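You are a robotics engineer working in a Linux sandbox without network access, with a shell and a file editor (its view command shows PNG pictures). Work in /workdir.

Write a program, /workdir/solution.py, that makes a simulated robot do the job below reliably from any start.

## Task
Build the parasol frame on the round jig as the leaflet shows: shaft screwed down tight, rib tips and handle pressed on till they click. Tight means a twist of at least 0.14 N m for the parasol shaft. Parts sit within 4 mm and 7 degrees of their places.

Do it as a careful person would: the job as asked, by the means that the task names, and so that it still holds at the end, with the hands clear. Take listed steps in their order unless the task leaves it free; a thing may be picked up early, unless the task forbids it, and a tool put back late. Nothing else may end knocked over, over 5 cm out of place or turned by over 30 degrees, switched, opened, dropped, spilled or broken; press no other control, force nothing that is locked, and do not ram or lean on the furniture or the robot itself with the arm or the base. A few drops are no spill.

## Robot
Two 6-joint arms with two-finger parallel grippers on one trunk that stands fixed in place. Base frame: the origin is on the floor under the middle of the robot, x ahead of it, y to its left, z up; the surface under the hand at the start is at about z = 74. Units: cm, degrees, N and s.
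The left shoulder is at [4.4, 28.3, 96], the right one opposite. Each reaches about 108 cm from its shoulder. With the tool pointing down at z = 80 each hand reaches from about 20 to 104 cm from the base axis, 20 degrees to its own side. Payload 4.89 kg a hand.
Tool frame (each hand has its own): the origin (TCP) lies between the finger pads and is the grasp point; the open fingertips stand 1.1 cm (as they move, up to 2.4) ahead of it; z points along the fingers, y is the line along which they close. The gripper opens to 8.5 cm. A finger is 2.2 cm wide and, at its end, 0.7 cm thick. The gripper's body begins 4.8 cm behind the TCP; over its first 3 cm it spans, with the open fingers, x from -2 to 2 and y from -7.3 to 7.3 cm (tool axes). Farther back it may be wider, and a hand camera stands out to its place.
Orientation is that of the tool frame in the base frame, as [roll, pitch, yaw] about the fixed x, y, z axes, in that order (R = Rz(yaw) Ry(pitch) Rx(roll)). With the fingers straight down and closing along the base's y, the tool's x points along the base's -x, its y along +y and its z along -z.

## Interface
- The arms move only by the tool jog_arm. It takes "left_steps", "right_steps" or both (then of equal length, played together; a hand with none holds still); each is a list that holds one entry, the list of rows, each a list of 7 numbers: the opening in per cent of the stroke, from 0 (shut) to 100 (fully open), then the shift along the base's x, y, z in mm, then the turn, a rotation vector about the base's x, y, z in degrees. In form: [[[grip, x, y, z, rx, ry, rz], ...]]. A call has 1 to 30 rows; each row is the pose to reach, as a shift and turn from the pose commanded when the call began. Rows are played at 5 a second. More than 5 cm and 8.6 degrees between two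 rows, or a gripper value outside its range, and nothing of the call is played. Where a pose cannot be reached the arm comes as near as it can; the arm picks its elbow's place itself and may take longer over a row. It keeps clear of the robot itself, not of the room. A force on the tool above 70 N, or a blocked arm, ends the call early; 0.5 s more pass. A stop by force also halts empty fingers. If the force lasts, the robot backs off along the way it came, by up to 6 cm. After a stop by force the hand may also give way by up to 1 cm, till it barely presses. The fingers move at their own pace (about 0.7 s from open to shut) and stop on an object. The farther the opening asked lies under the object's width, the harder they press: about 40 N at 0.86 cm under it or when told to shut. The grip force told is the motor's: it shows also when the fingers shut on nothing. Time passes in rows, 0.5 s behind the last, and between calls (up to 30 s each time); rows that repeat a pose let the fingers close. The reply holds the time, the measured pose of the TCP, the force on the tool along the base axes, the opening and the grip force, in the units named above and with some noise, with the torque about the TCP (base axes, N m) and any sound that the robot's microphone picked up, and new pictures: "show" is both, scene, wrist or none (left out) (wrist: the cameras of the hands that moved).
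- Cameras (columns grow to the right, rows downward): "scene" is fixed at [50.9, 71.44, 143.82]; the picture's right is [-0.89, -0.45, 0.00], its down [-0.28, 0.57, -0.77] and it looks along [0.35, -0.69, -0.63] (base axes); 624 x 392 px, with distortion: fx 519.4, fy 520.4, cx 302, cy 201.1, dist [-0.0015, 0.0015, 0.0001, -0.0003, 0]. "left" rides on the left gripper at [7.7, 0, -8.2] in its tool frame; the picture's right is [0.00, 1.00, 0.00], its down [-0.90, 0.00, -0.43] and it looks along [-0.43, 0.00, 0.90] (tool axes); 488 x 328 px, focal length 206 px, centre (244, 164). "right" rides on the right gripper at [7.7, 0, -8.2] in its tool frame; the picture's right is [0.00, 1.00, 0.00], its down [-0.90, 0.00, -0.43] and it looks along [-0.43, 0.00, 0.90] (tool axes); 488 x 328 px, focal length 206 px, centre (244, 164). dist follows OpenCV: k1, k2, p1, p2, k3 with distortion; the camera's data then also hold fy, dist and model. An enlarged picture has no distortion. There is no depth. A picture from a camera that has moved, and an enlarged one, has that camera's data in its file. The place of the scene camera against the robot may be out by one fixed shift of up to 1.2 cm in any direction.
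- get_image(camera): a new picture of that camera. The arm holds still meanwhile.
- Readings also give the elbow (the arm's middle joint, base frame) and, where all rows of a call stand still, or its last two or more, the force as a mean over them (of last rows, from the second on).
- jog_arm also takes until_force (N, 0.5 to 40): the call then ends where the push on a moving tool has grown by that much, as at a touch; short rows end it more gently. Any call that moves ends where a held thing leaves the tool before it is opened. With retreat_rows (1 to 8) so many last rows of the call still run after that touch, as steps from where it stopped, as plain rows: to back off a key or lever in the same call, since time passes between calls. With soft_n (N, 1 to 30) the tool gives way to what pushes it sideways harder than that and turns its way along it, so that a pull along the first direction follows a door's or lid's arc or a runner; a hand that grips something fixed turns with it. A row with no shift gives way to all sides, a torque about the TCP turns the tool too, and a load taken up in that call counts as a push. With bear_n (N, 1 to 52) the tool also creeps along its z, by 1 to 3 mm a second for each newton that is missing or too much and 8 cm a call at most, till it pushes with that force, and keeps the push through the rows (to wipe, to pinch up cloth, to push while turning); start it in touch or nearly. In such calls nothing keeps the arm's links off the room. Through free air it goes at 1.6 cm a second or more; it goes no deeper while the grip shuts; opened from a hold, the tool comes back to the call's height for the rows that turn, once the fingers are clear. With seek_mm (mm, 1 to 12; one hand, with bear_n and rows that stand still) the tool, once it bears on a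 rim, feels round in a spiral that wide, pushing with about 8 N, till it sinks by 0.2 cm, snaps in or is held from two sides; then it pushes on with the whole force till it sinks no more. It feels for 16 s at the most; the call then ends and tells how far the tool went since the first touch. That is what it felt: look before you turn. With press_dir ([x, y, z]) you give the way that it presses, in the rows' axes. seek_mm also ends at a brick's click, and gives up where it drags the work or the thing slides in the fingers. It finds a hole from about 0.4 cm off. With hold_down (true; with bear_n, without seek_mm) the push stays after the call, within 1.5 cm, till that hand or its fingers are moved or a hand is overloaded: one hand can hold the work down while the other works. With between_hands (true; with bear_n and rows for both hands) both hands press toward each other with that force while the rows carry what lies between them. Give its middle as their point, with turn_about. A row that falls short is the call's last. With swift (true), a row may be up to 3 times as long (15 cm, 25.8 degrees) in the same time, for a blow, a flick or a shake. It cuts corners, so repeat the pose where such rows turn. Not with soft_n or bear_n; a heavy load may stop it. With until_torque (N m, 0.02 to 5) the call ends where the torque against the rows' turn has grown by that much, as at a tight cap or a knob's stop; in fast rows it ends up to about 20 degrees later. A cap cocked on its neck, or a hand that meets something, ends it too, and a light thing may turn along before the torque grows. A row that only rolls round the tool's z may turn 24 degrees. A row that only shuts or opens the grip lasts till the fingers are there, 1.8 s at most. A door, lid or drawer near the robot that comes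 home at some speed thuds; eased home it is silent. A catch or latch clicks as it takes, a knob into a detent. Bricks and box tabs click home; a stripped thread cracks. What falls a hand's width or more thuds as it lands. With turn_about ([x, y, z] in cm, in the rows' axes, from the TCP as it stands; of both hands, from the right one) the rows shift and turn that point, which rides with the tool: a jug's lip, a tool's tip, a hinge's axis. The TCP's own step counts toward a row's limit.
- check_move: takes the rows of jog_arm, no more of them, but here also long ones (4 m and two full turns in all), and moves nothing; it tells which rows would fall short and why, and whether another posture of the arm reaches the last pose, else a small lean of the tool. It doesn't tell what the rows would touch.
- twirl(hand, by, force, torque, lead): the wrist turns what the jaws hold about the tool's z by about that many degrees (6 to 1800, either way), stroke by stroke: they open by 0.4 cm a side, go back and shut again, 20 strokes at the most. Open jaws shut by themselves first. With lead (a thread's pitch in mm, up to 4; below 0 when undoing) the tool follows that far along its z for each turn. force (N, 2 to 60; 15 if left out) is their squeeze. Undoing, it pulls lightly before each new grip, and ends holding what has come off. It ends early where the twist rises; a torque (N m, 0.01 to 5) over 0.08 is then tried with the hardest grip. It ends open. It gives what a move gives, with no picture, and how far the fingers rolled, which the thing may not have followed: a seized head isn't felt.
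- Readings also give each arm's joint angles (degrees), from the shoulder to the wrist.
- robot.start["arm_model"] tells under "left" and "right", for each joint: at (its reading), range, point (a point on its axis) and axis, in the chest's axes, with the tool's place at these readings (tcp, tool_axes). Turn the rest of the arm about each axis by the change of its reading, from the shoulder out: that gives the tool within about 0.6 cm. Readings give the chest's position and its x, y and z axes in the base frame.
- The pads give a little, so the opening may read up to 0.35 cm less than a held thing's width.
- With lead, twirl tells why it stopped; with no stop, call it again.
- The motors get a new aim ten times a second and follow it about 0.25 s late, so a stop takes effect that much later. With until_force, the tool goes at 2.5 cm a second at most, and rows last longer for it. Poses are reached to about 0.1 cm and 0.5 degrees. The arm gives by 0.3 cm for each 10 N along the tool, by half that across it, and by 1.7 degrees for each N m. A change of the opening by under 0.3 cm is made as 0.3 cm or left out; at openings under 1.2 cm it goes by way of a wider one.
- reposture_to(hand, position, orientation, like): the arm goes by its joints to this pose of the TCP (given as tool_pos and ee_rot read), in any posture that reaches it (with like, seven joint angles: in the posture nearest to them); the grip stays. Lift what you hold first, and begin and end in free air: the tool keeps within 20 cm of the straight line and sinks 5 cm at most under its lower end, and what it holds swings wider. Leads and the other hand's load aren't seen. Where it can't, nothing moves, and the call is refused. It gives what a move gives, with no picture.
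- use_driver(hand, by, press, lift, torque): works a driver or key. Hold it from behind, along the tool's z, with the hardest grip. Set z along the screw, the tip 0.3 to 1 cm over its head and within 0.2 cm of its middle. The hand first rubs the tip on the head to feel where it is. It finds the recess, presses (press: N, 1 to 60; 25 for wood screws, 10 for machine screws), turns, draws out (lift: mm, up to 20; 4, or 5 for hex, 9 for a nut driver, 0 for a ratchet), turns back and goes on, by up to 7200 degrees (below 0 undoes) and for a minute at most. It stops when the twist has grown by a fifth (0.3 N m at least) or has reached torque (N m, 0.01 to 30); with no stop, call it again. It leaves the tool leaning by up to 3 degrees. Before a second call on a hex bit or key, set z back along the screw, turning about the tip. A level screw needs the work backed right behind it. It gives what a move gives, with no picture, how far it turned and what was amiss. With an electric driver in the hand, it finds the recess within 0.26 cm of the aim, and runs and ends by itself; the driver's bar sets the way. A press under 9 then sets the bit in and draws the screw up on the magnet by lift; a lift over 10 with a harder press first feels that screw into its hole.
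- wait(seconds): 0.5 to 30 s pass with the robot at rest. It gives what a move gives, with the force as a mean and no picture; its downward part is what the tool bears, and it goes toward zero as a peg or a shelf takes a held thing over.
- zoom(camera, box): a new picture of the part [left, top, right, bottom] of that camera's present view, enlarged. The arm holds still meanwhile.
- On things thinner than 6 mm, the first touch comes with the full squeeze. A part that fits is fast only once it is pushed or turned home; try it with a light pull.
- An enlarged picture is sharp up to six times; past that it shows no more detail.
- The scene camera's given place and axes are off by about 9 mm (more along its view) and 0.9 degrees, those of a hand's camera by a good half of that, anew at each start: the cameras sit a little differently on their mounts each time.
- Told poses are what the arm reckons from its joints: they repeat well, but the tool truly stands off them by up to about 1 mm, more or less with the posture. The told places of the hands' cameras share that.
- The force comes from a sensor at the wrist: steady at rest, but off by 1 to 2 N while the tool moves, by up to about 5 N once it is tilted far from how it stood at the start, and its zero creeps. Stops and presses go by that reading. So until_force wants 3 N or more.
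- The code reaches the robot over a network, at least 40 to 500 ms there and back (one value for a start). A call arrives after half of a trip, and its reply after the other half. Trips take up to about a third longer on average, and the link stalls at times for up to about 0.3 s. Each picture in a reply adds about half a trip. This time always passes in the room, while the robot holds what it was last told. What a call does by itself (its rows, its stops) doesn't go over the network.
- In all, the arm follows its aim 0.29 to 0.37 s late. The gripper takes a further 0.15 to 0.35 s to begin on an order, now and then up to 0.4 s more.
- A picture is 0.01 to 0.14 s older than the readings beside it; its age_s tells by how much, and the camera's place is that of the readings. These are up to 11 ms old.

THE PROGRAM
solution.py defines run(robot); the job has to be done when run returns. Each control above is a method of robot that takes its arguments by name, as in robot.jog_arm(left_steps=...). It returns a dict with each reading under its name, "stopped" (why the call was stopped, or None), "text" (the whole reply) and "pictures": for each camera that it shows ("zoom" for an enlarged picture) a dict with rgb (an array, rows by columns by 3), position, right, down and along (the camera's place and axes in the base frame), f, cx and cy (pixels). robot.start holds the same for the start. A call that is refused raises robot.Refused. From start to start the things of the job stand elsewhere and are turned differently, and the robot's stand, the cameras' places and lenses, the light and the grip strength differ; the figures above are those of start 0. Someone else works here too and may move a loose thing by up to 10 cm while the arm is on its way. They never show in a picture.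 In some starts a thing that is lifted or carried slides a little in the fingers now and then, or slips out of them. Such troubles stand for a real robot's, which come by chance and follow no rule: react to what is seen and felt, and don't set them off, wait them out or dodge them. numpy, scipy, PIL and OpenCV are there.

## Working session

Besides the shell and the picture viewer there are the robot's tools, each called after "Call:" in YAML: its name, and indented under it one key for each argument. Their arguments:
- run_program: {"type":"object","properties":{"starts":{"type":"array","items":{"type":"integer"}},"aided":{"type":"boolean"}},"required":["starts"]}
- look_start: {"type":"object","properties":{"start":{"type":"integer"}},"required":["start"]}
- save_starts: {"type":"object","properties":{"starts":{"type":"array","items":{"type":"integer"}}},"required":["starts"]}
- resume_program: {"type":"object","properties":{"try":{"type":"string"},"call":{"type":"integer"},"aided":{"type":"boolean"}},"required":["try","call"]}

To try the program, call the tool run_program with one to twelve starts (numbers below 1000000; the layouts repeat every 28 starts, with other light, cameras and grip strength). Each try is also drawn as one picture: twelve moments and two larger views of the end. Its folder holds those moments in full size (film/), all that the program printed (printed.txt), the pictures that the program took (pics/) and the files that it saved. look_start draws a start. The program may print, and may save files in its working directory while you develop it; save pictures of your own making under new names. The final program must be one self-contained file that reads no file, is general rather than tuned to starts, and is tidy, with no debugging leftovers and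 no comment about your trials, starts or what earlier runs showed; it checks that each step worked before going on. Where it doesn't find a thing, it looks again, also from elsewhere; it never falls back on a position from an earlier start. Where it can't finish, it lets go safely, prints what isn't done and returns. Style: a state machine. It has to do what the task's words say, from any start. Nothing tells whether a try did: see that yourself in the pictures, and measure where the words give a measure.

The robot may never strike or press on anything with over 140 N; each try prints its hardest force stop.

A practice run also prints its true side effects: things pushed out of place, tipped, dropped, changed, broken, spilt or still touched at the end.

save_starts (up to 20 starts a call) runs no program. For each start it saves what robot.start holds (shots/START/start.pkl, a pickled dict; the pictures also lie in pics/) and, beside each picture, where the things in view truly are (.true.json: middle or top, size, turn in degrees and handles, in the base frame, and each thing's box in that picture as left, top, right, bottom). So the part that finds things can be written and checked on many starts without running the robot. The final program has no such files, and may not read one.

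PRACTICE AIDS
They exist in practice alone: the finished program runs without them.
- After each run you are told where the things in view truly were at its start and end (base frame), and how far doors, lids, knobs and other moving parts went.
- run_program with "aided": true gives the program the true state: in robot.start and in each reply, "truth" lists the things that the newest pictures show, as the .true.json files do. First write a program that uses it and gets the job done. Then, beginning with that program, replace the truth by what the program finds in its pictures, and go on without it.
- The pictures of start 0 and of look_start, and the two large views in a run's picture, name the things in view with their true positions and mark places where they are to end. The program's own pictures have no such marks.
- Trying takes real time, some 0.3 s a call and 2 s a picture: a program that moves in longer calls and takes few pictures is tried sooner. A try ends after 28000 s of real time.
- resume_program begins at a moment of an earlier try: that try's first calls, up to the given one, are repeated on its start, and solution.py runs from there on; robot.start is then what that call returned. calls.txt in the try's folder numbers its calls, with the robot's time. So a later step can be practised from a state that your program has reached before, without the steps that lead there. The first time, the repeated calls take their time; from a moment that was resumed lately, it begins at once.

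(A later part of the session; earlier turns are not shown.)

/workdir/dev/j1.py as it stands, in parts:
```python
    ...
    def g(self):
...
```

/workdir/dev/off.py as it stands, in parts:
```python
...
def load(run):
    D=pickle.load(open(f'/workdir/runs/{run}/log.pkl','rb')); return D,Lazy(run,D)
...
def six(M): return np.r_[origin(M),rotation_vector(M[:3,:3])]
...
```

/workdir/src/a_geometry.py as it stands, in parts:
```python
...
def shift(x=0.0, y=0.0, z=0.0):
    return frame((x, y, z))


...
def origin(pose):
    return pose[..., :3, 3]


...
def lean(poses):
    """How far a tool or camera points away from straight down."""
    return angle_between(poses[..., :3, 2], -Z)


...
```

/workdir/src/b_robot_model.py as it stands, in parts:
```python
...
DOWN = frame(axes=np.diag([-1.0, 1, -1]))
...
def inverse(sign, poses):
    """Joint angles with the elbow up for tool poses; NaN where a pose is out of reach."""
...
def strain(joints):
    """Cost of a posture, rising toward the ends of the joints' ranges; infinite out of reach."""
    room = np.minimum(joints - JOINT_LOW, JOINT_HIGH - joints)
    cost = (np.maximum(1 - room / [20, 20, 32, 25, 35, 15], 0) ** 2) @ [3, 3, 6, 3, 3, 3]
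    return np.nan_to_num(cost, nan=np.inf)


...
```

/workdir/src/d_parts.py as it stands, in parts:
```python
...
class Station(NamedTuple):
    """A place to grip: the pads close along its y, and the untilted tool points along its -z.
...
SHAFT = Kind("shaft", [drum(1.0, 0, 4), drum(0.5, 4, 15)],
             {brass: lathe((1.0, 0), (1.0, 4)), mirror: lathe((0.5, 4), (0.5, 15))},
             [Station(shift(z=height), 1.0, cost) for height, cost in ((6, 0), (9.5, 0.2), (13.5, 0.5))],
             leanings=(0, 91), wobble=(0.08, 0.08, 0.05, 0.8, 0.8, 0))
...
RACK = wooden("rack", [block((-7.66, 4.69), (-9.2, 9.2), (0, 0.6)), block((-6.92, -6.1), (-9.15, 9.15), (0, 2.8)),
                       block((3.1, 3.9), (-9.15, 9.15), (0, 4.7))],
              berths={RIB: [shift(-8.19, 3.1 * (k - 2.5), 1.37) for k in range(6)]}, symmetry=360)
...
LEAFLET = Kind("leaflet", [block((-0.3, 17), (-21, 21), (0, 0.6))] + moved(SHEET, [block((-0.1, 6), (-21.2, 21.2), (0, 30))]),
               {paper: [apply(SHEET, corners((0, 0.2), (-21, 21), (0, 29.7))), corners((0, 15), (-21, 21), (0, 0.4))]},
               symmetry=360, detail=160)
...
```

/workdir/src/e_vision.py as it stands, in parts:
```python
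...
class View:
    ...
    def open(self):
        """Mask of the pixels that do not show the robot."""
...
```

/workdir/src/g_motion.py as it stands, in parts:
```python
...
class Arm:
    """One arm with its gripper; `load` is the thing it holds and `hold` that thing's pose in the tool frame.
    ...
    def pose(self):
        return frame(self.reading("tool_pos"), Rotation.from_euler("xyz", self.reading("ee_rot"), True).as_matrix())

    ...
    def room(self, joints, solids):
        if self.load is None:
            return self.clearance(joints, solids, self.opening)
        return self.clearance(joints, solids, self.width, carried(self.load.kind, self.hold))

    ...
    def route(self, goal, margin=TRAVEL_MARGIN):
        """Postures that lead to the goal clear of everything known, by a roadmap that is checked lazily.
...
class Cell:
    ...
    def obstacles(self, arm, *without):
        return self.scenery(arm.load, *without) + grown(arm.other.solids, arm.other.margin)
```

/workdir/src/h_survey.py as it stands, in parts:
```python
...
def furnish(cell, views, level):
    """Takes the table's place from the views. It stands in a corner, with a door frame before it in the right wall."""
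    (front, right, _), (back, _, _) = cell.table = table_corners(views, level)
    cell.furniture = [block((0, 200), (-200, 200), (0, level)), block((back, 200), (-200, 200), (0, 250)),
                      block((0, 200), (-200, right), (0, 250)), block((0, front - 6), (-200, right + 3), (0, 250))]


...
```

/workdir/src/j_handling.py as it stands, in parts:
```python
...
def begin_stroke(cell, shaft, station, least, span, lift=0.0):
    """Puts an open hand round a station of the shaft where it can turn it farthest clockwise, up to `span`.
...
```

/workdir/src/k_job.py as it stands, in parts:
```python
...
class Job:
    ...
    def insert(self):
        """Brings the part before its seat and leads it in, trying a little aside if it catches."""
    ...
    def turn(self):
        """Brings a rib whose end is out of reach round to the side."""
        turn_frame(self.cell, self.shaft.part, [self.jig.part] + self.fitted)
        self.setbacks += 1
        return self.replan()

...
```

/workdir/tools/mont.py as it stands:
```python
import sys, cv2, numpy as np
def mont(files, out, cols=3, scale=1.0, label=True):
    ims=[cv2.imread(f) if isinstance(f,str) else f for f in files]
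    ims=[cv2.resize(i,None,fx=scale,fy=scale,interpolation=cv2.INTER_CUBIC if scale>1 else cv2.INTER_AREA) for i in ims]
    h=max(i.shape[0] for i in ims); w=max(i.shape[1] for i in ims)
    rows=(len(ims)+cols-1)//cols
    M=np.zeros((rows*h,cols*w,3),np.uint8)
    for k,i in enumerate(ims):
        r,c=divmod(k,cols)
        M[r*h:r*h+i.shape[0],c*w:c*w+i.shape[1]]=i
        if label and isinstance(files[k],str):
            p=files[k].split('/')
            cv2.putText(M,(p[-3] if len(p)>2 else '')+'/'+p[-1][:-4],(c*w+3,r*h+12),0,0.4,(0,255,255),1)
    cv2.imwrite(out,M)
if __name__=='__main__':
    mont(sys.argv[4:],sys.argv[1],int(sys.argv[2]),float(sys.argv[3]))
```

```bash
cd /workdir && n=$(grep "^SCREW" runs/021_start92/trace.txt | awk '{print $3}'); tools/tr 021_start92 $((n-12)) 556 m | grep -v 'fit jig' | cut -c1-110; echo; n=$(grep "^SCREW" runs/021_start91/trace.txt | awk '{print $3}'); tools/tr 021_start91 $((n+20)) $((n+62)) m | grep -v 'fit jig' | cut -c1-100
```

```text
 386 r 3 [92.74 -26.32 85.53] F [-.9 .2 .0] M [-.03 -.12 -.02] w 1.01 36.4
 387 r 9 uf [92.74 -26.32 89.01] F [-.6 .8 -.4] M [-.09 -.04 -.06] w 1.01 37.1
INSERT call 387 t 951.2
 388 r 13 [86.46 .6 93.03] F [-.3 .3 -.6] M [-.03 -.04 -.01] w 1.01 36.8
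 389 zoom right pic 148
 390 l 21 [75.99 13.4 91.48] F [-.4 -.4 1.8] M [.16 .13 -.03] w 1.29 .1
 391 l 7 [78.74 9.55 90.02] F [-.4 .0 1.6] M [.11 .12 -.06] w 1.29 .0
 392 zoom left pic 149
 fit shaft sup .78 seen 1.24 d [ .03 .02 .03 .04 -.13 .01]
 fit crown sup .83 seen .74 d [ .04 .01 -.02 -.16 .07 .08]
 fit shaft sup .78 seen 1.24 d [.03 .02 .1 .05 .04 .02]
 fit shaft sup .77 seen 1.24 d [-.07 .03 .09 .07 . .02]
 hold d [ .03 .02 .03 .04 -.13 .01]
 393 r 3 [86.59 .65 93.0] F [-.8 -.1 .1] M [-.01 -.09 -.01] w 1.01 36.1
 394 r 22 uf [86.57 .68 91.42] F [-.2 .3 1.0] M [-.02 -.05 -.02] w 1.01 36.7 stopped in row 19 (right hand): t
CHECK call 394 t 969.1
 395 r 3 [86.57 .69 91.42] F [-.4 .3 .2] M [-.04 -.04 -.01] w 1.95 .1
 396 r 7 [85.32 -.1 95.34] F [-.7 .6 -.3] M [-.05 -.09 -.05] w 1.95 .0
 397 zoom left pic 150
 398 zoom right pic 151
 fit shaft sup .81 seen 1.98 d [ .09 -.03 -.04 .17 .66 . ]
PLAN call 398 t 973.3
SCREW call 398 t 973.3
 399 r 19 [41.96 -29.98 106.05] F [.0 .9 -.4] M [-.09 .0 .0] w 1.95 .0
 400 l 8 [80.01 10.9 99.4] F [.1 -1.0 .6] M [.0 .08 -.05] w 2.81 .1
 401 l 22 [92.37 4.2 107.44] F [.1 .3 -.8] M [-.02 -.04 -.04] w 2.81 .1
 402 l 9 [85.24 -1.1 98.04] F [-.1 .6 -.3] M [-.05 -.01 -.01] w 2.81 .1
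 403 l 12 uf [86.59 .43 94.49] F [.3 .0 .1] M [-.02 .03 .03] w 2.81 .0
 404 l 3 [86.59 .43 94.49] F [.2 .0 -.1] M [-.02 .02 .03] w .97 37.4
 405 l 28 [87.15 1.63 94.49] F [.7 .1 4.0] M [.19 -.09 -.03] w .97 36.8
 406 l 3 [87.22 1.57 94.39] F [.0 -.4 1.2] M [.1 .0 -.03] w 2.77 .1
 407 l 28 [86.57 .53 94.44] F [-.1 .5 -.8] M [-.03 -.03 -.02] w 2.77 .0
 408 l 3 [86.57 .52 94.43] F [.2 .0 -.8] M [-.01 -.04 .01] w .97 37.0
 409 l 28 [87.17 1.49 94.45] F [-.9 .3 1.1] M [.23 -.07 .03] w .97 37.1
 410 l 3 [87.17 1.5 94.45] F [-.9 -.7 1.0] M [.11 -.1 .02] w 2.77 .1
 411 l 28 [86.62 .47 94.41] F [-.1 .4 .0] M [-.06 .0 -.02] w 2.77 .0
 412 l 3 [86.61 .48 94.41] F [.2 .6 .0] M [-.02 .08 .0] w .97 37.1
 413 l 28 [87.14 1.58 94.42] F [-.5 .7 1.2] M [.29 .08 -.03] w .97 36.6
 414 l 3 [87.19 1.53 94.45] F [-.1 -.4 1.2] M [.08 -.02 -.03] w 2.77 .1
 415 l 28 [86.6 .55 94.42] F [.0 .1 -.7] M [.01 -.01 .0] w 2.77 .1
 416 l 3 [86.61 .55 94.41] F [.0 .3 -.3] M [-.05 -.02 -.02] w .97 37.3
 417 l 28 [87.16 1.52 94.43] F [-.6 .4 1.1] M [.28 .06 -.02] w .97 36.8
 418 l 3 [87.2 1.45 94.45] F [-.9 -.8 1.2] M [.14 -.11 .01] w 2.77 .0
 419 l 28 [86.55 .53 94.41] F [.0 -.2 -.4] M [.03 .01 .03] w 2.77 .0
 420 l 3 [86.55 .53 94.41] F [-.1 .2 -.3] M [.01 -.01 .0] w .97 36.7
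 421 l 28 [87.19 1.55 94.44] F [-.4 .8 1.1] M [.22 .02 -.01] w .97 36.5
 422 l 3 [87.2 1.55 94.45] F [-.5 -.3 1.3] M [.08 -.09 -.01] w 2.77 .0
 423 l 28 [86.58 .46 94.45] F [.2 .4 -.4] M [-.05 .01 -.01] w 2.77 .0
 424 l 3 [86.59 .46 94.44] F [-.3 .2 -.5] M [-.02 -.08 -.04] w .97 36.7
 425 l 28 [87.2 1.54 94.43] F [-.7 .1 3.5] M [.24 -.02 .0] w .97 36.9
 426 l 3 [87.24 1.46 94.43] F [-.3 -.4 .7] M [.06 -.03 -.02] w 2.77 .0
 427 l 28 [86.59 .54 94.39] F [-.2 .4 -.3] M [-.03 -.02 -.02] w 2.77 .0
 428 l 3 [86.59 .53 94.38] F [.2 .4 -.6] M [-.05 -.01 -.03] w .97 36.7
 429 l 28 [87.12 1.58 94.39] F [-1.1 .8 1.3] M [.29 -.04 .02] w .97 36.5
 430 l 3 [87.18 1.51 94.49] F [.1 -.9 1.0] M [.14 -.01 -.06] w 2.77 .0
 431 l 3 [87.18 1.51 94.49] F [-.4 -.4 .7] M [.06 -.06 -.01] w 3.63 .0
 432 l 7 [87.58 3.53 98.04] F [-.1 -1.0 .8] M [.15 -.02 -.06] w 3.63 .1
 433 l 10 [82.99 8.74 113.61] F [-.1 -.5 .7] M [.08 -.02 -.04] w 3.63 .0
 434 l 25 [83.32 .03 104.47] F [.6 .6 -.1] M [-.08 .07 -.03] w 3.63 .1
 435 l 9 [81.28 -2.43 90.6] F [.2 .6 .3] M [-.09 .04 -.03] w 3.63 .1
 436 l 7 [84.1 -.77 86.82] F [-.7 .1 -.1] M [-.03 -.09 -.05] w 3.63 .1
 437 l 12 uf [86.46 .59 83.64] F [-.9 -.1 .3] M [-.03 -.07 -.04] w 3.63 .1
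 438 l 3 [86.45 .6 83.66] F [-.7 .2 .7] M [-.03 -.05 -.03] w 1.95 36.9
 439 l 3 [86.44 .64 83.66] F [-2.5 2.0 .4] M [.15 .1 .03] w 1.95 36.9
 440 l 3 [86.39 .69 83.66] F [-3.1 2.5 2.4] M [.13 .14 .01] w 1.95 36.8
 441 l 3 [86.39 .71 83.67] F [-4.5 4.3 2.9] M [.24 .17 .05] w 1.95 36.4
 442 l 3 [86.37 .76 83.64] F [-4.9 6.1 4.2] M [.27 .27 .02] w 1.95 36.8
 443 l 3 [86.4 .81 83.65] F [-6.6 6.7 4.9] M [.41 .19 .03] w 1.95 36.7
 444 l 3 [86.36 .84 83.63] F [-6.4 6.8 4.2] M [.45 .23 .08] w 1.95 36.9
 445 l 3 [86.36 .83 83.64] F [-7.1 9.2 4.1] M [.48 .32 .06] w 1.95 36.8
 446 l 3 [86.37 .89 83.64] F [-7.0 9.7 4.4] M [.54 .27 .05] w 1.95 37.2
 447 l 3 [86.38 .92 83.66] F [-7.4 8.9 6.5] M [.48 .4 .07] w 1.95 36.5
 448 l 3 [86.38 .97 83.65] F [-7.1 10.7 6.4] M [.62 .32 .07] w 1.95 36.3
 449 l 3 [86.38 .98 83.65] F [-7.0 9.6 6.3] M [.54 .32 .1] w 1.95 36.6
 450 l 3 [86.39 1.05 83.65] F [-5.8 10.1 6.6] M [.53 .19 .06] w 1.95 36.4
 451 l 3 [86.39 1.08 83.65] F [-5.6 10.6 6.8] M [.62 .17 .12] w 1.95 36.6
 452 l 3 [86.4 1.12 83.67] F [-4.8 10.8 8.1] M [.6 .26 .09] w 1.95 36.5
 453 l 3 [86.42 1.16 83.67] F [-6.2 9.9 9.3] M [.51 .22 .08] w 1.95 37.0
 454 l 3 [86.43 1.16 83.68] F [-3.9 11.3 9.4] M [.54 .15 .05] w 1.95 36.8
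 455 l 3 [86.43 1.27 83.66] F [-4.3 9.9 10.4] M [.45 .07 .05] w 1.95 36.5
 456 l 3 [86.47 1.29 83.67] F [-3.8 10.8 10.1] M [.59 .01 .1] w 1.95 36.4
 457 l 3 [86.46 1.32 83.66] F [-3.8 11.8 12.0] M [.61 .08 .1] w 1.95 36.4
 458 l 3 [86.51 1.34 83.64] F [-2.5 11.7 11.2] M [.59 -.07 .11] w 1.95 36.9
 459 l 3 [86.56 1.29 83.65] F [-.4 -.2 .8] M [.01 .02 -.03] w 3.82 .1
 460 l 13 [86.33 .1 82.92] F [-.1 .1 -.4] M [-.02 -.03 -.03] w 3.82 .0
 461 l 3 [86.26 .33 82.83] F [-3.3 5.0 -.4] M [.27 .15 .06] w 1.99 37.1
 462 l 3 [86.37 .51 83.43] F [-5.7 2.4 -3.2] M [.14 .3 .05] w 1.99 37.1
 463 l 3 [86.44 .62 83.66] F [-6.0 2.2 -2.5] M [.05 .32 .0] w 1.99 37.3
 464 l 3 [86.44 .65 83.67] F [-5.9 2.9 -2.1] M [.04 .26 -.04] w 1.99 36.8
 465 l 3 [86.4 .73 83.65] F [-4.8 2.5 -1.5] M [.11 .17 .01] w 1.99 36.9
 466 l 3 [86.37 .74 83.62] F [-4.0 2.4 -.8] M [.2 .28 .07] w 1.99 36.9
 467 l 3 [86.41 .82 83.62] F [-5.0 3.2 -1.4] M [.16 .34 .03] w 1.99 36.6
 468 l 3 [86.38 .82 83.62] F [-4.3 2.9 -1.6] M [.16 .3 .04] w 1.99 36.4
 469 l 3 [86.39 .84 83.62] F [-3.7 2.6 -1.3] M [.15 .19 .01] w 1.99 37.0
 470 l 3 [86.38 .95 83.63] F [-2.1 1.5 -2.3] M [.1 .11 .01] w 1.99 36.6
 471 l 3 [86.36 .96 83.63] F [-3.7 2.9 -.8] M [.16 .3 .0] w 1.99 36.7
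 472 l 3 [86.38 1.0 83.63] F [-3.7 3.7 -.9] M [.22 .21 .03] w 1.99 36.3
 473 l 3 [86.39 1.06 83.62] F [-4.7 3.3 -1.2] M [.25 .26 .05] w 1.99 36.5
 474 l 3 [86.36 1.05 83.62] F [-2.2 3.9 -.9] M [.25 .23 .0] w 1.99 36.4
 475 l 3 [86.42 1.17 83.61] F [-2.6 3.1 -.5] M [.26 .12 .05] w 1.99 36.7
 476 l 3 [86.39 1.16 83.59] F [-2.8 3.8 -.7] M [.22 .16 .02] w 1.99 37.3
 477 l 3 [86.37 1.22 83.59] F [-2.4 4.8 -2.0] M [.33 .14 .04] w 1.99 35.6
 478 l 3 [86.5 1.22 83.64] F [-3.0 5.9 -2.2] M [.37 .24 .01] w 1.99 36.5
 479 l 3 [86.46 1.27 83.64] F [.0 4.6 -.6] M [.34 -.02 .05] w 1.99 36.4
 480 l 3 [86.49 1.31 83.66] F [.5 5.1 -.6] M [.39 .03 .03] w 1.99 37.2
 481 l 3 [86.5 1.33 83.67] F [1.1 5.5 -1.4] M [.42 -.11 .07] w 1.99 36.6
 482 l 3 [86.5 1.34 83.66] F [-.2 -.4 .6] M [.03 .01 -.02] w 3.78 .1
 483 l 13 [86.38 .3 83.68] F [.0 -.2 -.5] M [.03 -.02 .01] w 3.78 .0
 484 l 3 [86.33 .4 83.67] F [-2.5 2.6 -.2] M [.18 -.04 .0] w 1.99 36.4
 485 l 3 [86.37 .5 83.66] F [-4.4 .7 1.6] M [.09 .14 .03] w 1.99 37.0
 486 l 3 [86.38 .57 83.69] F [-5.1 -.1 2.8] M [.02 .21 .05] w 1.99 37.3
 487 l 3 [86.4 .67 83.7] F [-5.3 .0 3.3] M [.0 .19 .01] w 1.99 37.1
 488 l 3 [86.41 .68 83.7] F [-5.8 -.1 3.2] M [.07 .09 .05] w 1.99 36.6
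 489 l 3 [86.42 .78 83.69] F [-5.8 -.5 5.9] M [.03 .18 .04] w 1.99 36.3
 490 l 3 [86.39 .8 83.68] F [-6.8 -.3 7.7] M [-.02 .18 .0] w 1.99 36.6
 491 l 3 [86.38 .82 83.68] F [-5.6 1.5 7.8] M [.09 .12 .01] w 1.99 36.8
 492 l 3 [86.39 .88 83.69] F [-4.6 .8 8.7] M [.07 .04 .02] w 1.99 37.0
 493 l 3 [86.4 .92 83.69] F [-5.1 .4 10.0] M [.01 .05 -.01] w 1.99 36.4
 494 l 3 [86.37 .96 83.7] F [-4.9 1.7 12.0] M [.05 -.06 -.02] w 1.99 36.6
 495 l 3 [86.37 1.04 83.7] F [-4.0 .5 11.2] M [.02 -.09 -.01] w 1.99 36.8
 496 l 3 [86.39 1.06 83.7] F [-4.1 1.9 12.8] M [.05 -.05 -.01] w 1.99 36.5
 497 l 3 [86.4 1.08 83.71] F [-4.0 2.8 14.3] M [.06 -.02 .01] w 1.99 36.9
 498 l 3 [86.39 1.13 83.69] F [-4.0 2.6 16.6] M [.04 -.08 .05] w 1.99 37.1
 499 l 3 [86.4 1.18 83.69] F [-5.3 2.9 17.8] M [-.05 -.06 .01] w 1.99 36.7
 500 l 3 [86.38 1.18 83.69] F [-4.3 4.7 18.2] M [.01 -.06 .05] w 1.99 36.5
 501 l 3 [86.42 1.26 83.72] F [-4.6 4.1 20.0] M [-.04 .01 -.02] w 1.99 36.3
 502 l 3 [86.43 1.3 83.71] F [-5.2 6.1 22.0] M [.01 .04 -.01] w 1.95 36.7
 503 l 3 [86.47 1.35 83.7] F [-5.2 6.1 22.5] M [-.05 -.08 .01] w 1.95 36.6
 504 l 3 [86.47 1.35 83.71] F [-4.6 5.8 24.9] M [.04 -.06 .06] w 1.95 36.6
 505 l 3 [86.44 1.4 83.71] F [-.2 .0 .7] M [.0 .02 -.05] w 3.78 .0
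 506 l 13 [86.58 .2 82.38] F [.6 1.9 2.3] M [.05 -.09 -.11] w 3.78 .0
 507 l 3 [86.45 .51 82.52] F [-3.5 8.2 6.8] M [.35 -.02 .03] w 1.91 36.3
 508 l 3 [86.41 .53 82.92] F [-4.3 4.0 -3.9] M [.2 .22 .0] w 1.91 36.9
 509 l 3 [86.37 .59 83.59] F [-5.6 3.0 -4.3] M [.12 .31 .02] w 1.91 37.1
 510 l 3 [86.31 .61 83.64] F [-6.2 2.8 -4.4] M [.22 .43 .09] w 1.91 36.7
 511 l 3 [86.42 .66 83.67] F [-8.3 4.4 -3.0] M [.21 .49 .04] w 1.91 36.7
 512 l 3 [86.41 .78 83.67] F [-7.6 3.9 -1.4] M [.2 .36 .01] w 1.91 36.6
 513 l 3 [86.41 .83 83.65] F [-8.5 3.8 -1.6] M [.21 .41 .04] w 1.91 37.0
 514 l 3 [86.38 .86 83.67] F [-6.9 5.4 -2.3] M [.26 .46 .03] w 1.91 37.0
 515 l 3 [86.39 .9 83.66] F [-5.6 6.2 -.7] M [.38 .27 .07] w 1.91 37.3
 516 l 3 [86.42 .95 83.64] F [-5.6 6.4 .3] M [.34 .37 .04] w 1.91 36.3
 517 l 3 [86.41 1.02 83.61] F [-4.5 7.7 .5] M [.42 .22 .06] w 1.91 36.9
 518 l 3 [86.41 1.04 83.6] F [-3.7 7.4 .5] M [.47 .25 .1] w 1.91 36.4
 519 l 3 [86.42 1.09 83.55] F [-1.9 7.8 -1.8] M [.48 .14 .07] w 1.91 37.0
 520 l 3 [86.39 1.11 83.55] F [.0 8.6 -1.8] M [.59 -.02 .13] w 1.91 36.8
 521 l 3 [86.44 1.14 83.56] F [-.2 10.6 -2.3] M [.69 .01 .13] w 1.91 37.1
 522 l 3 [86.41 1.19 83.59] F [.7 9.9 -2.4] M [.63 .03 .1] w 1.91 36.5
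 523 l 3 [86.43 1.2 83.64] F [1.0 11.6 -4.1] M [.73 -.04 .11] w 1.95 36.8
 524 l 3 [86.43 1.25 83.66] F [2.1 12.1 -3.2] M [.79 -.13 .13] w 1.95 36.6
 525 l 3 [86.45 1.27 83.67] F [1.6 12.9 -3.0] M [.8 -.11 .12] w 1.95 36.3
 526 l 3 [86.44 1.31 83.67] F [1.7 13.0 -1.3] M [.86 -.09 .16] w 1.95 37.4
 527 l 3 [86.5 1.37 83.66] F [2.5 12.3 -.6] M [.84 -.2 .17] w 1.95 36.9
 528 l 3 [86.5 1.39 83.66] F [-.3 -.3 .6] M [.03 .0 -.02] w 3.78 .0
 529 l 13 [86.28 -.1 83.77] F [.3 .5 -.4] M [-.06 .01 -.05] w 3.78 .0
 530 l 3 [86.19 .19 83.74] F [-5.1 7.2 -.5] M [.43 .25 .1] w 1.99 37.3
 531 l 3 [86.36 .48 83.78] F [-7.6 3.1 1.8] M [.34 .27 .12] w 1.99 36.5
 532 l 3 [86.39 .57 83.77] F [-9.1 1.7 5.7] M [.31 .22 .12] w 1.95 37.2
 533 l 3 [86.4 .6 83.8] F [-9.9 2.8 7.5] M [.26 .25 .06] w 1.95 37.0
 534 l 3 [86.41 .69 83.79] F [-9.6 1.4 10.4] M [.21 .17 .07] w 1.95 36.8
 535 l 3 [86.38 .78 83.77] F [-10.3 2.6 13.4] M [.23 .12 .04] w 1.95 36.7
 536 l 3 [86.42 .78 83.79] F [-10.2 1.9 14.9] M [.23 .03 .06] w 1.95 37.0
 537 l 3 [86.39 .85 83.76] F [-9.8 2.7 16.7] M [.15 -.04 .0] w 1.95 36.7
 538 l 3 [86.39 .89 83.77] F [-9.6 4.2 21.0] M [.28 -.17 .02] w 1.95 36.9
 539 l 3 [86.42 .95 83.78] F [-10.4 4.0 22.5] M [.28 -.14 .02] w 1.95 37.0
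 540 l 3 [86.38 .98 83.76] F [-7.9 4.1 25.0] M [.29 -.29 .05] w 1.91 36.6
 541 l 3 [86.4 .98 83.77] F [-8.5 5.7 26.6] M [.35 -.32 .05] w 1.91 37.4
 542 l 3 [86.36 1.07 83.76] F [-9.2 4.8 29.4] M [.32 -.37 .04] w 1.95 36.6
 543 l 3 [86.37 1.07 83.76] F [-9.8 5.7 30.8] M [.34 -.29 .03] w 1.95 37.1
 544 l 3 [86.44 1.13 83.46] F [-5.9 5.0 28.9] M [.29 -.36 .03] w 1.95 36.8
 545 l 3 [86.44 1.2 83.44] F [-5.7 4.3 26.8] M [.19 -.32 .01] w 1.95 37.2
 546 l 3 [86.45 1.22 83.44] F [-3.8 5.5 23.8] M [.21 -.46 .08] w 1.95 37.2
 547 l 3 [86.48 1.24 83.45] F [-4.7 6.6 21.2] M [.16 -.25 .08] w 1.95 37.1
 548 l 3 [86.43 1.31 83.41] F [-1.1 6.1 17.9] M [.04 -.39 .05] w 1.95 36.3
 549 l 3 [86.48 1.34 83.43] F [-1.5 7.6 14.7] M [.15 -.27 .04] w 1.95 36.6
 550 l 3 [86.48 1.37 83.44] F [1.0 7.4 11.3] M [.19 -.35 .04] w 1.95 36.6
 551 l 3 [86.52 1.32 83.45] F [.2 -.7 .7] M [.07 .06 -.02] w 3.82 .0
 552 l 13 [86.31 .25 82.92] F [.2 .6 -.2] M [-.06 .0 -.03] w 3.82 .1
 553 l 3 [86.27 .38 82.86] F [-2.8 2.8 -.1] M [.14 .09 .03] w 2.03 36.8
 554 l 3 [86.34 .48 83.46] F [-4.2 .1 -3.5] M [.03 .22 .02] w 1.99 37.3
 555 l 3 [86.45 .66 83.64] F [-4.6 .6 -3.7] M [.12 .22 .06] w 1.99 36.5
 556 l 3 [86.45 .66 83.67] F [-3.5 .1 -2.6] M [.07 .19 .04] w 1.99 37.4

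 288 l 3 [86.7 .55 94.44] F [1.5 -.1 -1.3] M [.14 .1 .1] w 1.0 38.7
 289 l 28 [87.2 1.58 94.41] F [-2.3 -.4 .4] M [-.12 -.15 .12] w 1.0 39.0
 290 l 3 [87.29 1.59 94.4] F [-2.2 .0 -.3] M [-.04 -.28 .12] w 2.76 .1
 291 l 28 [86.67 .52 94.36] F [.9 -.6 -1.7] M [.21 .03 .1] w 2.76 .0
 292 l 3 [86.67 .52 94.36] F [.9 -.6 -1.0] M [.2 .02 .09] w 1.0 38.7
 293 l 28 [87.28 1.6 94.43] F [-2.2 -.4 -.4] M [-.19 -.09 .1] w 1.0 39.0
 294 l 3 [87.28 1.6 94.44] F [-1.5 .2 -.1] M [-.05 -.2 .07] w 2.76 .0
 295 l 28 [86.67 .52 94.41] F [1.0 -.7 -1.1] M [.19 .07 .11] w 2.76 .1
 296 l 3 [86.68 .53 94.44] F [.5 -.3 -1.8] M [.18 -.05 .07] w 1.0 39.2
 297 l 28 [87.32 1.58 94.42] F [-2.6 -.1 .1] M [-.09 -.22 .14] w 1.0 38.5
 298 l 3 [87.32 1.58 94.43] F [-1.8 -.3 .1] M [.02 -.25 .09] w 2.76 .1
 299 l 28 [86.64 .53 94.39] F [.8 -.7 -1.8] M [.22 .0 .11] w 2.76 .1
 300 l 3 [86.65 .54 94.4] F [1.7 -.6 -1.8] M [.21 .09 .15] w 1.0 38.6
 301 l 28 [87.28 1.54 94.39] F [-1.4 .5 .1] M [.01 -.26 .11] w 1.0 38.9
 302 l 3 [87.28 1.54 94.38] F [-1.4 .0 .1] M [.0 -.2 .08] w 2.76 .1
 303 l 28 [86.69 .55 94.4] F [.8 -1.0 -1.6] M [.25 .01 .11] w 2.76 .1
 304 l 3 [86.7 .55 94.41] F [1.3 -1.4 -.9] M [.27 .08 .16] w 1.0 38.8
 305 l 28 [87.25 1.58 94.37] F [-1.4 .5 .3] M [.03 -.26 .11] w 1.0 38.8
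 306 l 3 [87.25 1.57 94.37] F [-1.6 .0 .0] M [-.01 -.23 .09] w 2.76 .0
 307 l 28 [86.7 .54 94.47] F [.9 -.4 -2.5] M [.22 -.01 .11] w 2.76 .2
 308 l 3 [86.7 .54 94.46] F [.9 -.8 -1.8] M [.24 .0 .11] w 1.0 39.3
 309 l 28 [87.25 1.59 94.46] F [-2.0 -.1 .0] M [-.06 -.19 .11] w 1.0 38.9
 310 l 3 [87.25 1.6 94.46] F [-1.2 .1 -.2] M [-.05 -.17 .05] w 2.76 .1
 311 l 28 [86.71 .51 94.36] F [.9 -.2 -1.8] M [.16 .03 .09] w 2.76 .0
 312 l 3 [86.71 .52 94.37] F [.9 -.4 -1.2] M [.18 .02 .09] w 1.0 38.6
 313 l 28 [87.27 1.59 94.37] F [-1.3 1.2 .3] M [.04 -.23 .27] w .96 38.7
 314 l 3 [87.27 1.59 94.36] F [-1.7 .0 .3] M [-.01 -.24 .1] w 2.76 .0
 315 l 3 [87.27 1.59 94.37] F [-2.1 .2 .8] M [.0 -.3 .13] w 3.64 .0
 316 l 7 [87.72 3.57 98.02] F [-1.1 -.2 -1.2] M [-.07 -.14 .04] w 3.64 .0
 317 l 10 [77.14 7.26 112.77] F [-.6 -.4 -.5] M [.05 -.1 -.01] w 3.64 .0
 318 l 27 [79.3 -7.13 95.87] F [1.7 -.2 -2.1] M [.22 .06 .16] w 3.64 .0
 319 l 8 [84.83 -1.42 86.84] F [.9 -1.0 -1.8] M [.27 -.01 .16] w 3.64 .0
 320 l 12 uf [86.64 .47 83.59] F [1.3 -.7 -1.3] M [.21 .06 .18] w 3.64 .0
 321 l 3 [86.65 .46 83.61] F [2.1 -1.1 -.9] M [.18 .05 .16] w 2.0 38.9
 322 l 3 [86.65 .49 83.61] F [.2 -2.4 -1.6] M [.21 .16 .27] w 2.0 38.6
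 323 l 3 [86.62 .5 83.6] F [-.6 -2.8 -1.9] M [.19 .22 .37] w 2.0 39.0
 324 l 3 [86.59 .54 83.59] F [-.1 -3.4 -1.8] M [.24 .03 .39] w 2.0 39.0
 325 l 3 [86.56 .59 83.58] F [1.7 -4.6 -2.4] M [.23 -.07 .41] w 2.0 39.3
 326 l 3 [86.61 .63 83.58] F [.8 -3.5 -1.9] M [.16 -.06 .38] w 1.96 38.4
 327 l 3 [86.6 .68 83.61] F [2.9 -4.4 -2.7] M [.24 -.24 .36] w 1.96 38.9
 328 l 3 [86.6 .72 83.61] F [6.0 -4.6 -2.4] M [.15 -.2 .39] w 1.96 38.7
 329 l 3 [86.54 .79 83.61] F [8.6 -5.1 -1.9] M [.05 -.25 .35] w 1.96 38.5
 330 l 3 [86.51 .77 83.61] F [7.3 -3.2 -2.9] M [-.01 -.28 .32] w 1.96 38.8
```

```bash
cd /workdir && python - <<'E'
exec(open('dev/off.py').read())
D,V=load('021_start92'); L=D['log']
print([k for k in L[151]['read']])
v=V[152]; c=v.cell; c.things=v.things; S=D['snaps'][398]; c.table=tuple(np.array(S['table'])); table_corners=lambda a,b:c.table; furnish(c,None,c.table[0][2])
shaft=[t for t in c.things if t.kind is SHAFT][0]; print(six(shaft.pose))
Arm.park=lambda s:0; Arm.travel=lambda s,t:0; reach_in=lambda a,t:0
arm,tools=begin_stroke(c,shaft,Station(shift(z=2.8),2.0),30,60); print(arm.side,lean(tools[0])); print(np.c_[inverse(arm.sign,tools),origin(tools),strain(inverse(arm.sign,tools))])
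E
for r in runs/021_start*; do python - $r <<'E'
import sys,re,numpy as np
L=open(sys.argv[1]+'/trace.txt').read().split('\n'); i=[k for k,l in enumerate(L) if l.startswith('SCREW')]
if i:
    R=[]
    for l in L[i[0]+1:]:
        if not l.startswith('    '): break
        v=re.findall(r'\[(.*?)\]',l); w=float(l.split(' w ')[1].split()[0]); R.append((int(l.split()[2]),w,eval(v[1]),eval(v[2])))
    nut=[r for r in R if 1.85<r[1]<2.1 and r[0]==3]
    print(sys.argv[1][-2:],'strokes',sum(r[0]>8 and r[1]<1.1 for r in R),[round(a[3][2]-b[3][2],2) for a,b in zip(R,R[1:]) if a[0]>8 and .9<a[1]<1.1],'nut steps',len(nut),'maxF',max(np.linalg.norm(r[2]) for r in nut).round(1))
E
done
```

```text
['stopped', 't', 'left_tool_pos', 'left_ee_rot', 'left_wrist_force', 'left_moment', 'left_gripper_width', 'left_grip_force', 'left_joint angles', 'left_elbow', 'right_tool_pos', 'right_ee_rot', 'right_wrist_force', 'right_moment', 'right_gripper_width', 'right_grip_force', 'right_joint angles', 'right_elbow', 'chest position', 'chest axes', 'truth', 'left_mean force', 'right_mean force', "left joints allow a turn about the tool's z of", 'taken', "right joints allow a turn about the tool's z of", '2.12 times; it has an f, cx and cy of its own', '1.91 times; it has an f, cx and cy of its own', '2.36 times; it has an f, cx and cy of its own', '2.01 times; it has an f, cx and cy of its own', '1.95 times; it has an f, cx and cy of its own', '1.94 times; it has an f, cx and cy of its own', '2.13 times; it has an f, cx and cy of its own', '1.83 times; it has an f, cx and cy of its own', '1.57 times; it has an f, cx and cy of its own', '1.96 times; it has an f, cx and cy of its own', '1.67 times; it has an f, cx and cy of its own', '1.56 times; it has an f, cx and cy of its own', '1.99 times; it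 has an f, cx and cy of its own', '1.75 times; it has an f, cx and cy of its own', '1.76 times; it has an f, cx and cy of its own', '2.34 times; it has an f, cx and cy of its own', '1.77 times; it has an f, cx and cy of its own', '1.81 times; it has an f, cx and cy of its own', '1.80 times; it has an f, cx and cy of its own', '1.82 times; it has an f, cx and cy of its own', '1.53 times; it has an f, cx and cy of its own', '2.00 times; it has an f, cx and cy of its own', '2.05 times; it has an f, cx and cy of its own', '1.59 times; it has an f, cx and cy of its own', '1.54 times; it has an f, cx and cy of its own', '1.86 times; it has an f, cx and cy of its own', '3.45 times; it has an f, cx and cy of its own', '2.25 times; it has an f, cx and cy of its own', '3.69 times; it has an f, cx and cy of its own', 'stopped in row 4 (right hand)', '5.61 times; it has an f, cx and cy of its own', '2.43 times; it has an f, cx and cy of its own', 'stopped in row 21 (left hand)', '1.74 times; it has an f, cx and cy of its own', '2.04 times; it has an f, cx and cy of its own', 'stopped in row 20 (left hand)', '4.15 times; it has an f, cx and cy of its own', '1.55 times; it has an f, cx and cy of its own', '4.65 times; it has an f, cx and cy of its own', '3.22 times; it has an f, cx and cy of its own', '1.43 times; it has an f, cx and cy of its own', '1.38 times; it has an f, cx and cy of its own', '4.60 times; it has an f, cx and cy of its own', '1.15 times; it has an f, cx and cy of its own', '3.18 times; it has an f, cx and cy of its own', '1.50 times; it has an f, cx and cy of its own', '1.40 times; it has an f, cx and cy of its own', '4.21 times; it has an f, cx and cy of its own', '1.24 times; it has an f, cx and cy of its own', '3.25 times; it has an f, cx and cy of its own', '1.60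 times; it has an f, cx and cy of its own', 'stopped in row 6 (left hand)', '1.51 times; it has an f, cx and cy of its own', '1.52 times; it has an f, cx and cy of its own', '1.66 times; it has an f, cx and cy of its own', '1.58 times; it has an f, cx and cy of its own', '1.48 times; it has an f, cx and cy of its own', '1.49 times; it has an f, cx and cy of its own', '1.87 times; it has an f, cx and cy of its own', '1.72 times; it has an f, cx and cy of its own', '4.74 times; it has an f, cx and cy of its own', '1.32 times; it has an f, cx and cy of its own', '3.21 times; it has an f, cx and cy of its own', '3.56 times; it has an f, cx and cy of its own', 'stopped in row 13 (right hand)', '2.60 times; it has an f, cx and cy of its own', '5.96 times; it has an f, cx and cy of its own', '3.49 times; it has an f, cx and cy of its own', '3.30 times; it has an f, cx and cy of its own', '2.80 times; it has an f, cx and cy of its own', 'stopped in row 19 (right hand)', '1.73 times; it has an f, cx and cy of its own', '1.69 times; it has an f, cx and cy of its own']
[87.16  0.95 79.92 -0.05 -0.52 29.95]
left 40.48756769965587
[[ 27.09  62.86  53.81 141.71 122.92  49.59  86.47   0.57  83.62   0.  ]
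 [ 26.37  61.49  57.62 147.79 119.92  42.55  86.43   0.64  83.62   0.  ]
 [ 25.53  60.28  60.96 153.07 116.51  35.82  86.4    0.71  83.62   0.  ]
 [ 24.57  59.22  63.86 157.57 112.73  29.39  86.38   0.79  83.62   0.  ]
 [ 23.51  58.29  66.37 161.3  108.66  23.21  86.37   0.87  83.62   0.  ]
 [ 22.35  57.48  68.5  164.29 104.33  17.26  86.37   0.95  83.62   0.  ]
 [ 21.11  56.8   70.24 166.53  99.82  11.47  86.37   1.03  83.62   0.  ]
 [ 19.82  56.24  71.6  168.04  95.18   5.8   86.38   1.11  83.62   0.  ]
 [ 18.5   55.82  72.56 168.83  90.47   0.18  86.4    1.18  83.62   0.  ]
 [ 17.17  55.52  73.13 168.89  85.76  -5.44  86.43   1.26  83.62   0.  ]
 [ 15.85  55.36  73.29 168.22  81.1  -11.12  86.47   1.33  83.62   0.  ]]
84 strokes 12 [-0.02, 0.0, -0.01, 0.0, 0.01, -0.02, -0.03, 0.08, 0.08, 0.07, 0.07, 0.06] nut steps 8 maxF 7.6
85 strokes 8 [-0.01, 0.0, -0.01, 0.01, 0.02, 0.01, 0.0, 0.06] nut steps 7 maxF 3.8
86 strokes 8 [0.02, -0.01, 0.01, 0.01, 0.02, -0.01, 0.0, -0.01] nut steps 7 maxF 3.8
87 strokes 8 [0.04, 0.0, 0.01, 0.01, 0.0, 0.01, 0.03, -0.03] nut steps 5 maxF 6.7
89 strokes 8 [0.01, 0.01, 0.01, 0.0, 0.02, 0.02, 0.02, -0.03] nut steps 7 maxF 7.4
90 strokes 16 [0.03, 0.0, -0.02, 0.02, 0.01, 0.01, 0.0, 0.07, 0.09, 0.09, 0.08, -0.01, 0.05, 0.01, 0.0, -0.02] nut steps 11 maxF 4.0
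91 strokes 10 [0.0, -0.01, -0.01, 0.0, 0.03, 0.05, 0.03, 0.02, 0.06, 0.17] nut steps 13 maxF 10.2
92 strokes 7 [0.0, 0.01, 0.0, -0.03, 0.0, 0.02, 0.08] nut steps 153 maxF 32.8
93 strokes 10 [0.04, 0.01, 0.03, 0.02, 0.02, 0.03, 0.0, 0.02, 0.02, 0.19] nut steps 6 maxF 6.4
95 strokes 8 [0.01, 0.03, 0.01, 0.04, 0.01, 0.02, 0.01, 0.02] nut steps 9 maxF 6.4
```

```bash
cd /workdir && sed -n 703,712p runs/021_start84/trace.txt | cut -c1-100; cat > tmp/r84.py <<'E'
exec(open('dev/off.py').read())
D,V=load('021_start84'); L=D['log']; i=[k for k,l in enumerate(L) if l['call']==470][0]
v=V[i]; c=v.cell; c.things=v.things; S=D['snaps'][max(k for k in D['snaps'] if k<470)]; c.table=tuple(np.array(S['table'])); table_corners=lambda a,b:c.table; furnish(c,None,c.table[0][2])
arm=c.left; pose=arm.pose.copy(); pose[:3,3]=[67.7,-24.16,80.93]
q=inverse(-1,pose); c.readings['left_tool_pos']=origin(pose); c.readings['left_joint angles']=np.insert(q,2,0); c.readings['left_gripper_width']=2.58; arm.opening=2.58
print(q,c.table,[ (t.kind.name,six(t.pose)) for t in c.things if t.kind in(LEAFLET,RACK)])
for yaw in range(0,360,30):
    T=shift(91,21,80)@turn(Z,yaw)@DOWN; g=inverse(-1,T)
    if np.isfinite(g[0]):
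        t0=time.time(); w=arm.route(g); print(yaw,g,arm.room(np.array([q,g]),c.obstacles(arm)),None if w is None else len(w),round(time.time()-t0,1))
E
python tmp/r84.py
```

```text
SET_DOWN call 476 t 1279.2
     477 l 8  [67.51, -22.04, 89.08] F [1.6, 0.7, -0.4] M [-0.12, 0.2, -0.09] w 2.58 18.6  
     478 l 13  [77.71, 1.89, 104.82] F [1.0, 0.5, -0.3] M [-0.08, 0.11, -0.05] w 2.58 18.5  
     479 l 10  [86.67, 16.66, 96.42] F [1.4, 0.2, 0.3] M [-0.05, 0.2, -0.02] w 2.58 18.3  
     480 l 8  [91.83, 21.21, 87.39] F [1.6, 0.6, 0.1] M [-0.11, 0.24, -0.01] w 2.58 18.8  
     481 l 7  [91.7, 20.68, 80.03] F [2.0, 0.6, 1.0] M [-0.1, 0.29, -0.01] w 2.58 19.2  
     482 l 9 uf [91.77, 20.72, 77.14] F [1.3, 1.0, 1.0] M [-0.15, 0.18, 0.0] w 2.58 18.6  
     483 l 17 uf [91.78, 20.74, 76.66] F [1.4, 0.9, 1.3] M [-0.15, 0.23, 0.0] w 2.58 18.6  stopped i
     484 l 3  [91.78, 20.74, 76.66] F [1.9, 0.9, 0.7] M [-0.14, 0.28, -0.01] w 3.54 0.0  
     485 l 7  [91.7, 20.7, 80.82] F [1.4, 0.8, 0.1] M [-0.12, 0.2, -0.02] w 3.54 0.1  
[ 35.38  62.62  46.64 119.    78.53 -51.07] (array([ 61.5 , -59.  ,  73.96]), array([120.  ,  61.  ,  73.96])) [('leaflet', array([99.28,  3.8 , 74.02, -0.21,  0.  , -0.9 ])), ('rack', array([ 79.68,  26.6 ,  73.98,  -0.02,  -0.06, -18.76]))]
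0 [  5.07  65.08  39.25 104.33  90.     5.07] [2.64 3.  ] 3 1.7
30 [  5.07  65.08  39.25 104.33  90.    35.07] [2.64 3.  ] 3 1.4
60 [  5.07  65.08  39.25 104.33  90.    65.07] [2.64 3.  ] 4 2.4
90 [  5.07  65.08  39.25 104.33  90.    95.07] [2.64 2.4 ] 3 1.4
120 [  5.07  65.08  39.25 104.33  90.   125.07] [2.64 2.48] 4 2.2
150 [  5.07  65.08  39.25 104.33  90.   155.07] [2.64 3.  ] 3 2.0
210 [   5.07   65.08   39.25  104.33   90.   -144.93] [2.64 3.  ] 3 1.3
240 [   5.07   65.08   39.25  104.33   90.   -114.93] [2.64 3.  ] 3 1.5
270 [  5.07  65.08  39.25 104.33  90.   -84.93] [2.64 2.4 ] 3 1.9
300 [  5.07  65.08  39.25 104.33  90.   -54.93] [2.64 2.48] 3 1.8
330 [  5.07  65.08  39.25 104.33  90.   -24.93] [2.64 3.  ] 3 1.7
```

```bash
cd /workdir && grep -n "found\|!!\|leg \|^PICK\|^NUDGE\|fit rib" runs/021_start88/trace.txt | sed 's/array//; s/np.float64//' | cut -c1-130 | awk -F: '$1>282' | head -60; grep -A12 "^PICK" runs/021_start88/trace.txt | grep "pic " | tail -8
```

```text
329:  found rib (([101.99,   3.15,  75.54]), 'stray', (111.0))
331:NUDGE call 231 t 575.1
381:  found rib (([101.53,   1.92,  75.49]), 'stray', (111.0))
383:NUDGE call 278 t 691.9
436:  found rib None
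438:  leg left rib w 0.4 c 0.4 lean 10.0 10.0 [81.59 25.71 75.42] [90.71 -4.99 77.84]
439:PICK call 328 t 824.6
443:  fit rib sup 0.92 seen 0.93 d [ 0.03 -0.09 -0.    0.   -0.    0.28]
455:  fit rib sup 0.72 seen 0.95 d [ 0.    0.07 -0.01  0.01 -0.03 -0.09]
458:  fit rib sup 0.72 seen 0.95 d [ 0.01  0.08 -0.02  0.03  0.01 -0.13]
459:  fit rib sup 0.72 seen 0.95 d [ 0.03  0.04  0.05  0.03  0.06 -0.04]
468:  fit rib sup 0.80 seen 1.86 d [-0.09 -0.03 -0.05  0.28 -0.03  0.13]
470:  !! a rib is not in sight
518:  found leaflet None
519:  found runner None
520:  found rib (([101.27,   2.86,  75.39]), 'flat', (90.0))
522:  !! no grasp brings the rib to its place
568:  found rib (([101.1 ,   3.35,  75.93]), 'stray', (40.0))
570:NUDGE call 435 t 1073.0
620:  found rib (([101.25,   3.5 ,  75.47]), 'stray', (87.0))
622:NUDGE call 482 t 1178.3
672:  found rib (([101.16,   3.59,  75.44]), 'stray', (87.0))
674:NUDGE call 529 t 1289.0
727:  found rib (([98.95,  4.59, 75.38]), 'flat', (90.0))
729:  leg left rib w 0.52 c 10.0 lean 40.0 40.0 [100.82  -3.23  75.37] [100.82  -3.23  75.37]
730:PICK call 579 t 1398.2
734:  fit rib sup 0.74 seen 0.78 d [ 0.17  0.    0.05 -0.    0.2  -0.  ]
736:  !! the left hand met something before it was in place
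781:  found rib (([98.92,  4.61, 75.4 ]), 'flat', (90.0))
783:  leg left rib w 0.52 c 10.0 lean 40.0 40.0 [100.79  -3.21  75.4 ] [100.79  -3.21  75.4 ]
784:PICK call 625 t 1501.4
788:  fit rib sup 0.68 seen 0.79 d [ 0.12  0.    0.04  0.    0.08 -0.  ]
790:  !! the left hand met something before it was in place
837:  found rib (([98.94,  4.6 , 75.39]), 'flat', (90.0))
839:  leg left rib w 0.52 c 10.0 lean 40.0 40.0 [100.73  -3.24  75.39] [100.73  -3.24  75.39]
840:PICK call 673 t 1608.9
844:  fit rib sup 0.74 seen 0.79 d [ 0.09  0.    0.12 -0.    0.81 -0.  ]
846:  !! the left hand met something before it was in place
891:  found rib (([98.93,  4.63, 75.39]), 'flat', (90.0))
893:  !! no grasp brings the rib to its place
938:  found rib (([98.93,  4.59, 75.41]), 'flat', (90.0))
940:  leg left rib w 0.52 c 10.0 lean 40.0 40.0 [100.8   -3.23  75.4 ] [100.8   -3.23  75.4 ]
941:PICK call 761 t 1802.9
945:  fit rib sup 0.71 seen 0.79 d [ 0.14  0.    0.06  0.01  0.11 -0.  ]
947:  !! the left hand met something before it was in place
     331 zoom left pic 140
     338 zoom left pic 141
     582 zoom left pic 275
     587 get_image left pic 276
     628 zoom left pic 302
     676 zoom left pic 329
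     681 get_image left pic 330
     764 zoom left pic 382
```

```bash
cd /workdir && cat >> tmp/r84.py <<'E'
E
sed -i 's/^print(q,c.table.*/tip=min((t for t in c.things if t.kind is TIP),key=lambda t:norm(t.middle[:2]-origin(pose)[:2])); tip.pose=shift(z=3.5)@tip.pose; arm.load=tip; arm.hold=inv(pose)@tip.pose/; s/None if w is None else len(w)/None if w is None else origin(forward(-1,w)[0])[:-1].round().tolist()/; s/print(yaw,g,/print(yaw,/' tmp/r84.py && python tmp/r84.py
```

```text
0 [3. 3.] None 7.4
30 [3. 3.] [[63.0, -15.0, 82.0], [63.0, -13.0, 90.0], [81.0, 24.0, 94.0], [86.0, 22.0, 85.0]] 2.5
60 [3. 3.] [[66.0, -16.0, 87.0], [75.0, 5.0, 96.0], [84.0, 22.0, 87.0]] 7.7
90 [3.  2.4] None 7.8
120 [3.   2.48] [[72.0, -6.0, 90.0], [78.0, 9.0, 95.0], [86.0, 22.0, 89.0]] 8.3
150 [3. 3.] [[67.0, -21.0, 93.0], [76.0, -2.0, 109.0], [85.0, 15.0, 98.0], [92.0, 20.0, 87.0]] 2.6
210 [3. 3.] None 7.6
240 [3. 3.] None 7.0
270 [3.  2.4] None 7.3
300 [3.   2.48] None 7.3
330 [3. 3.] None 8.3
```

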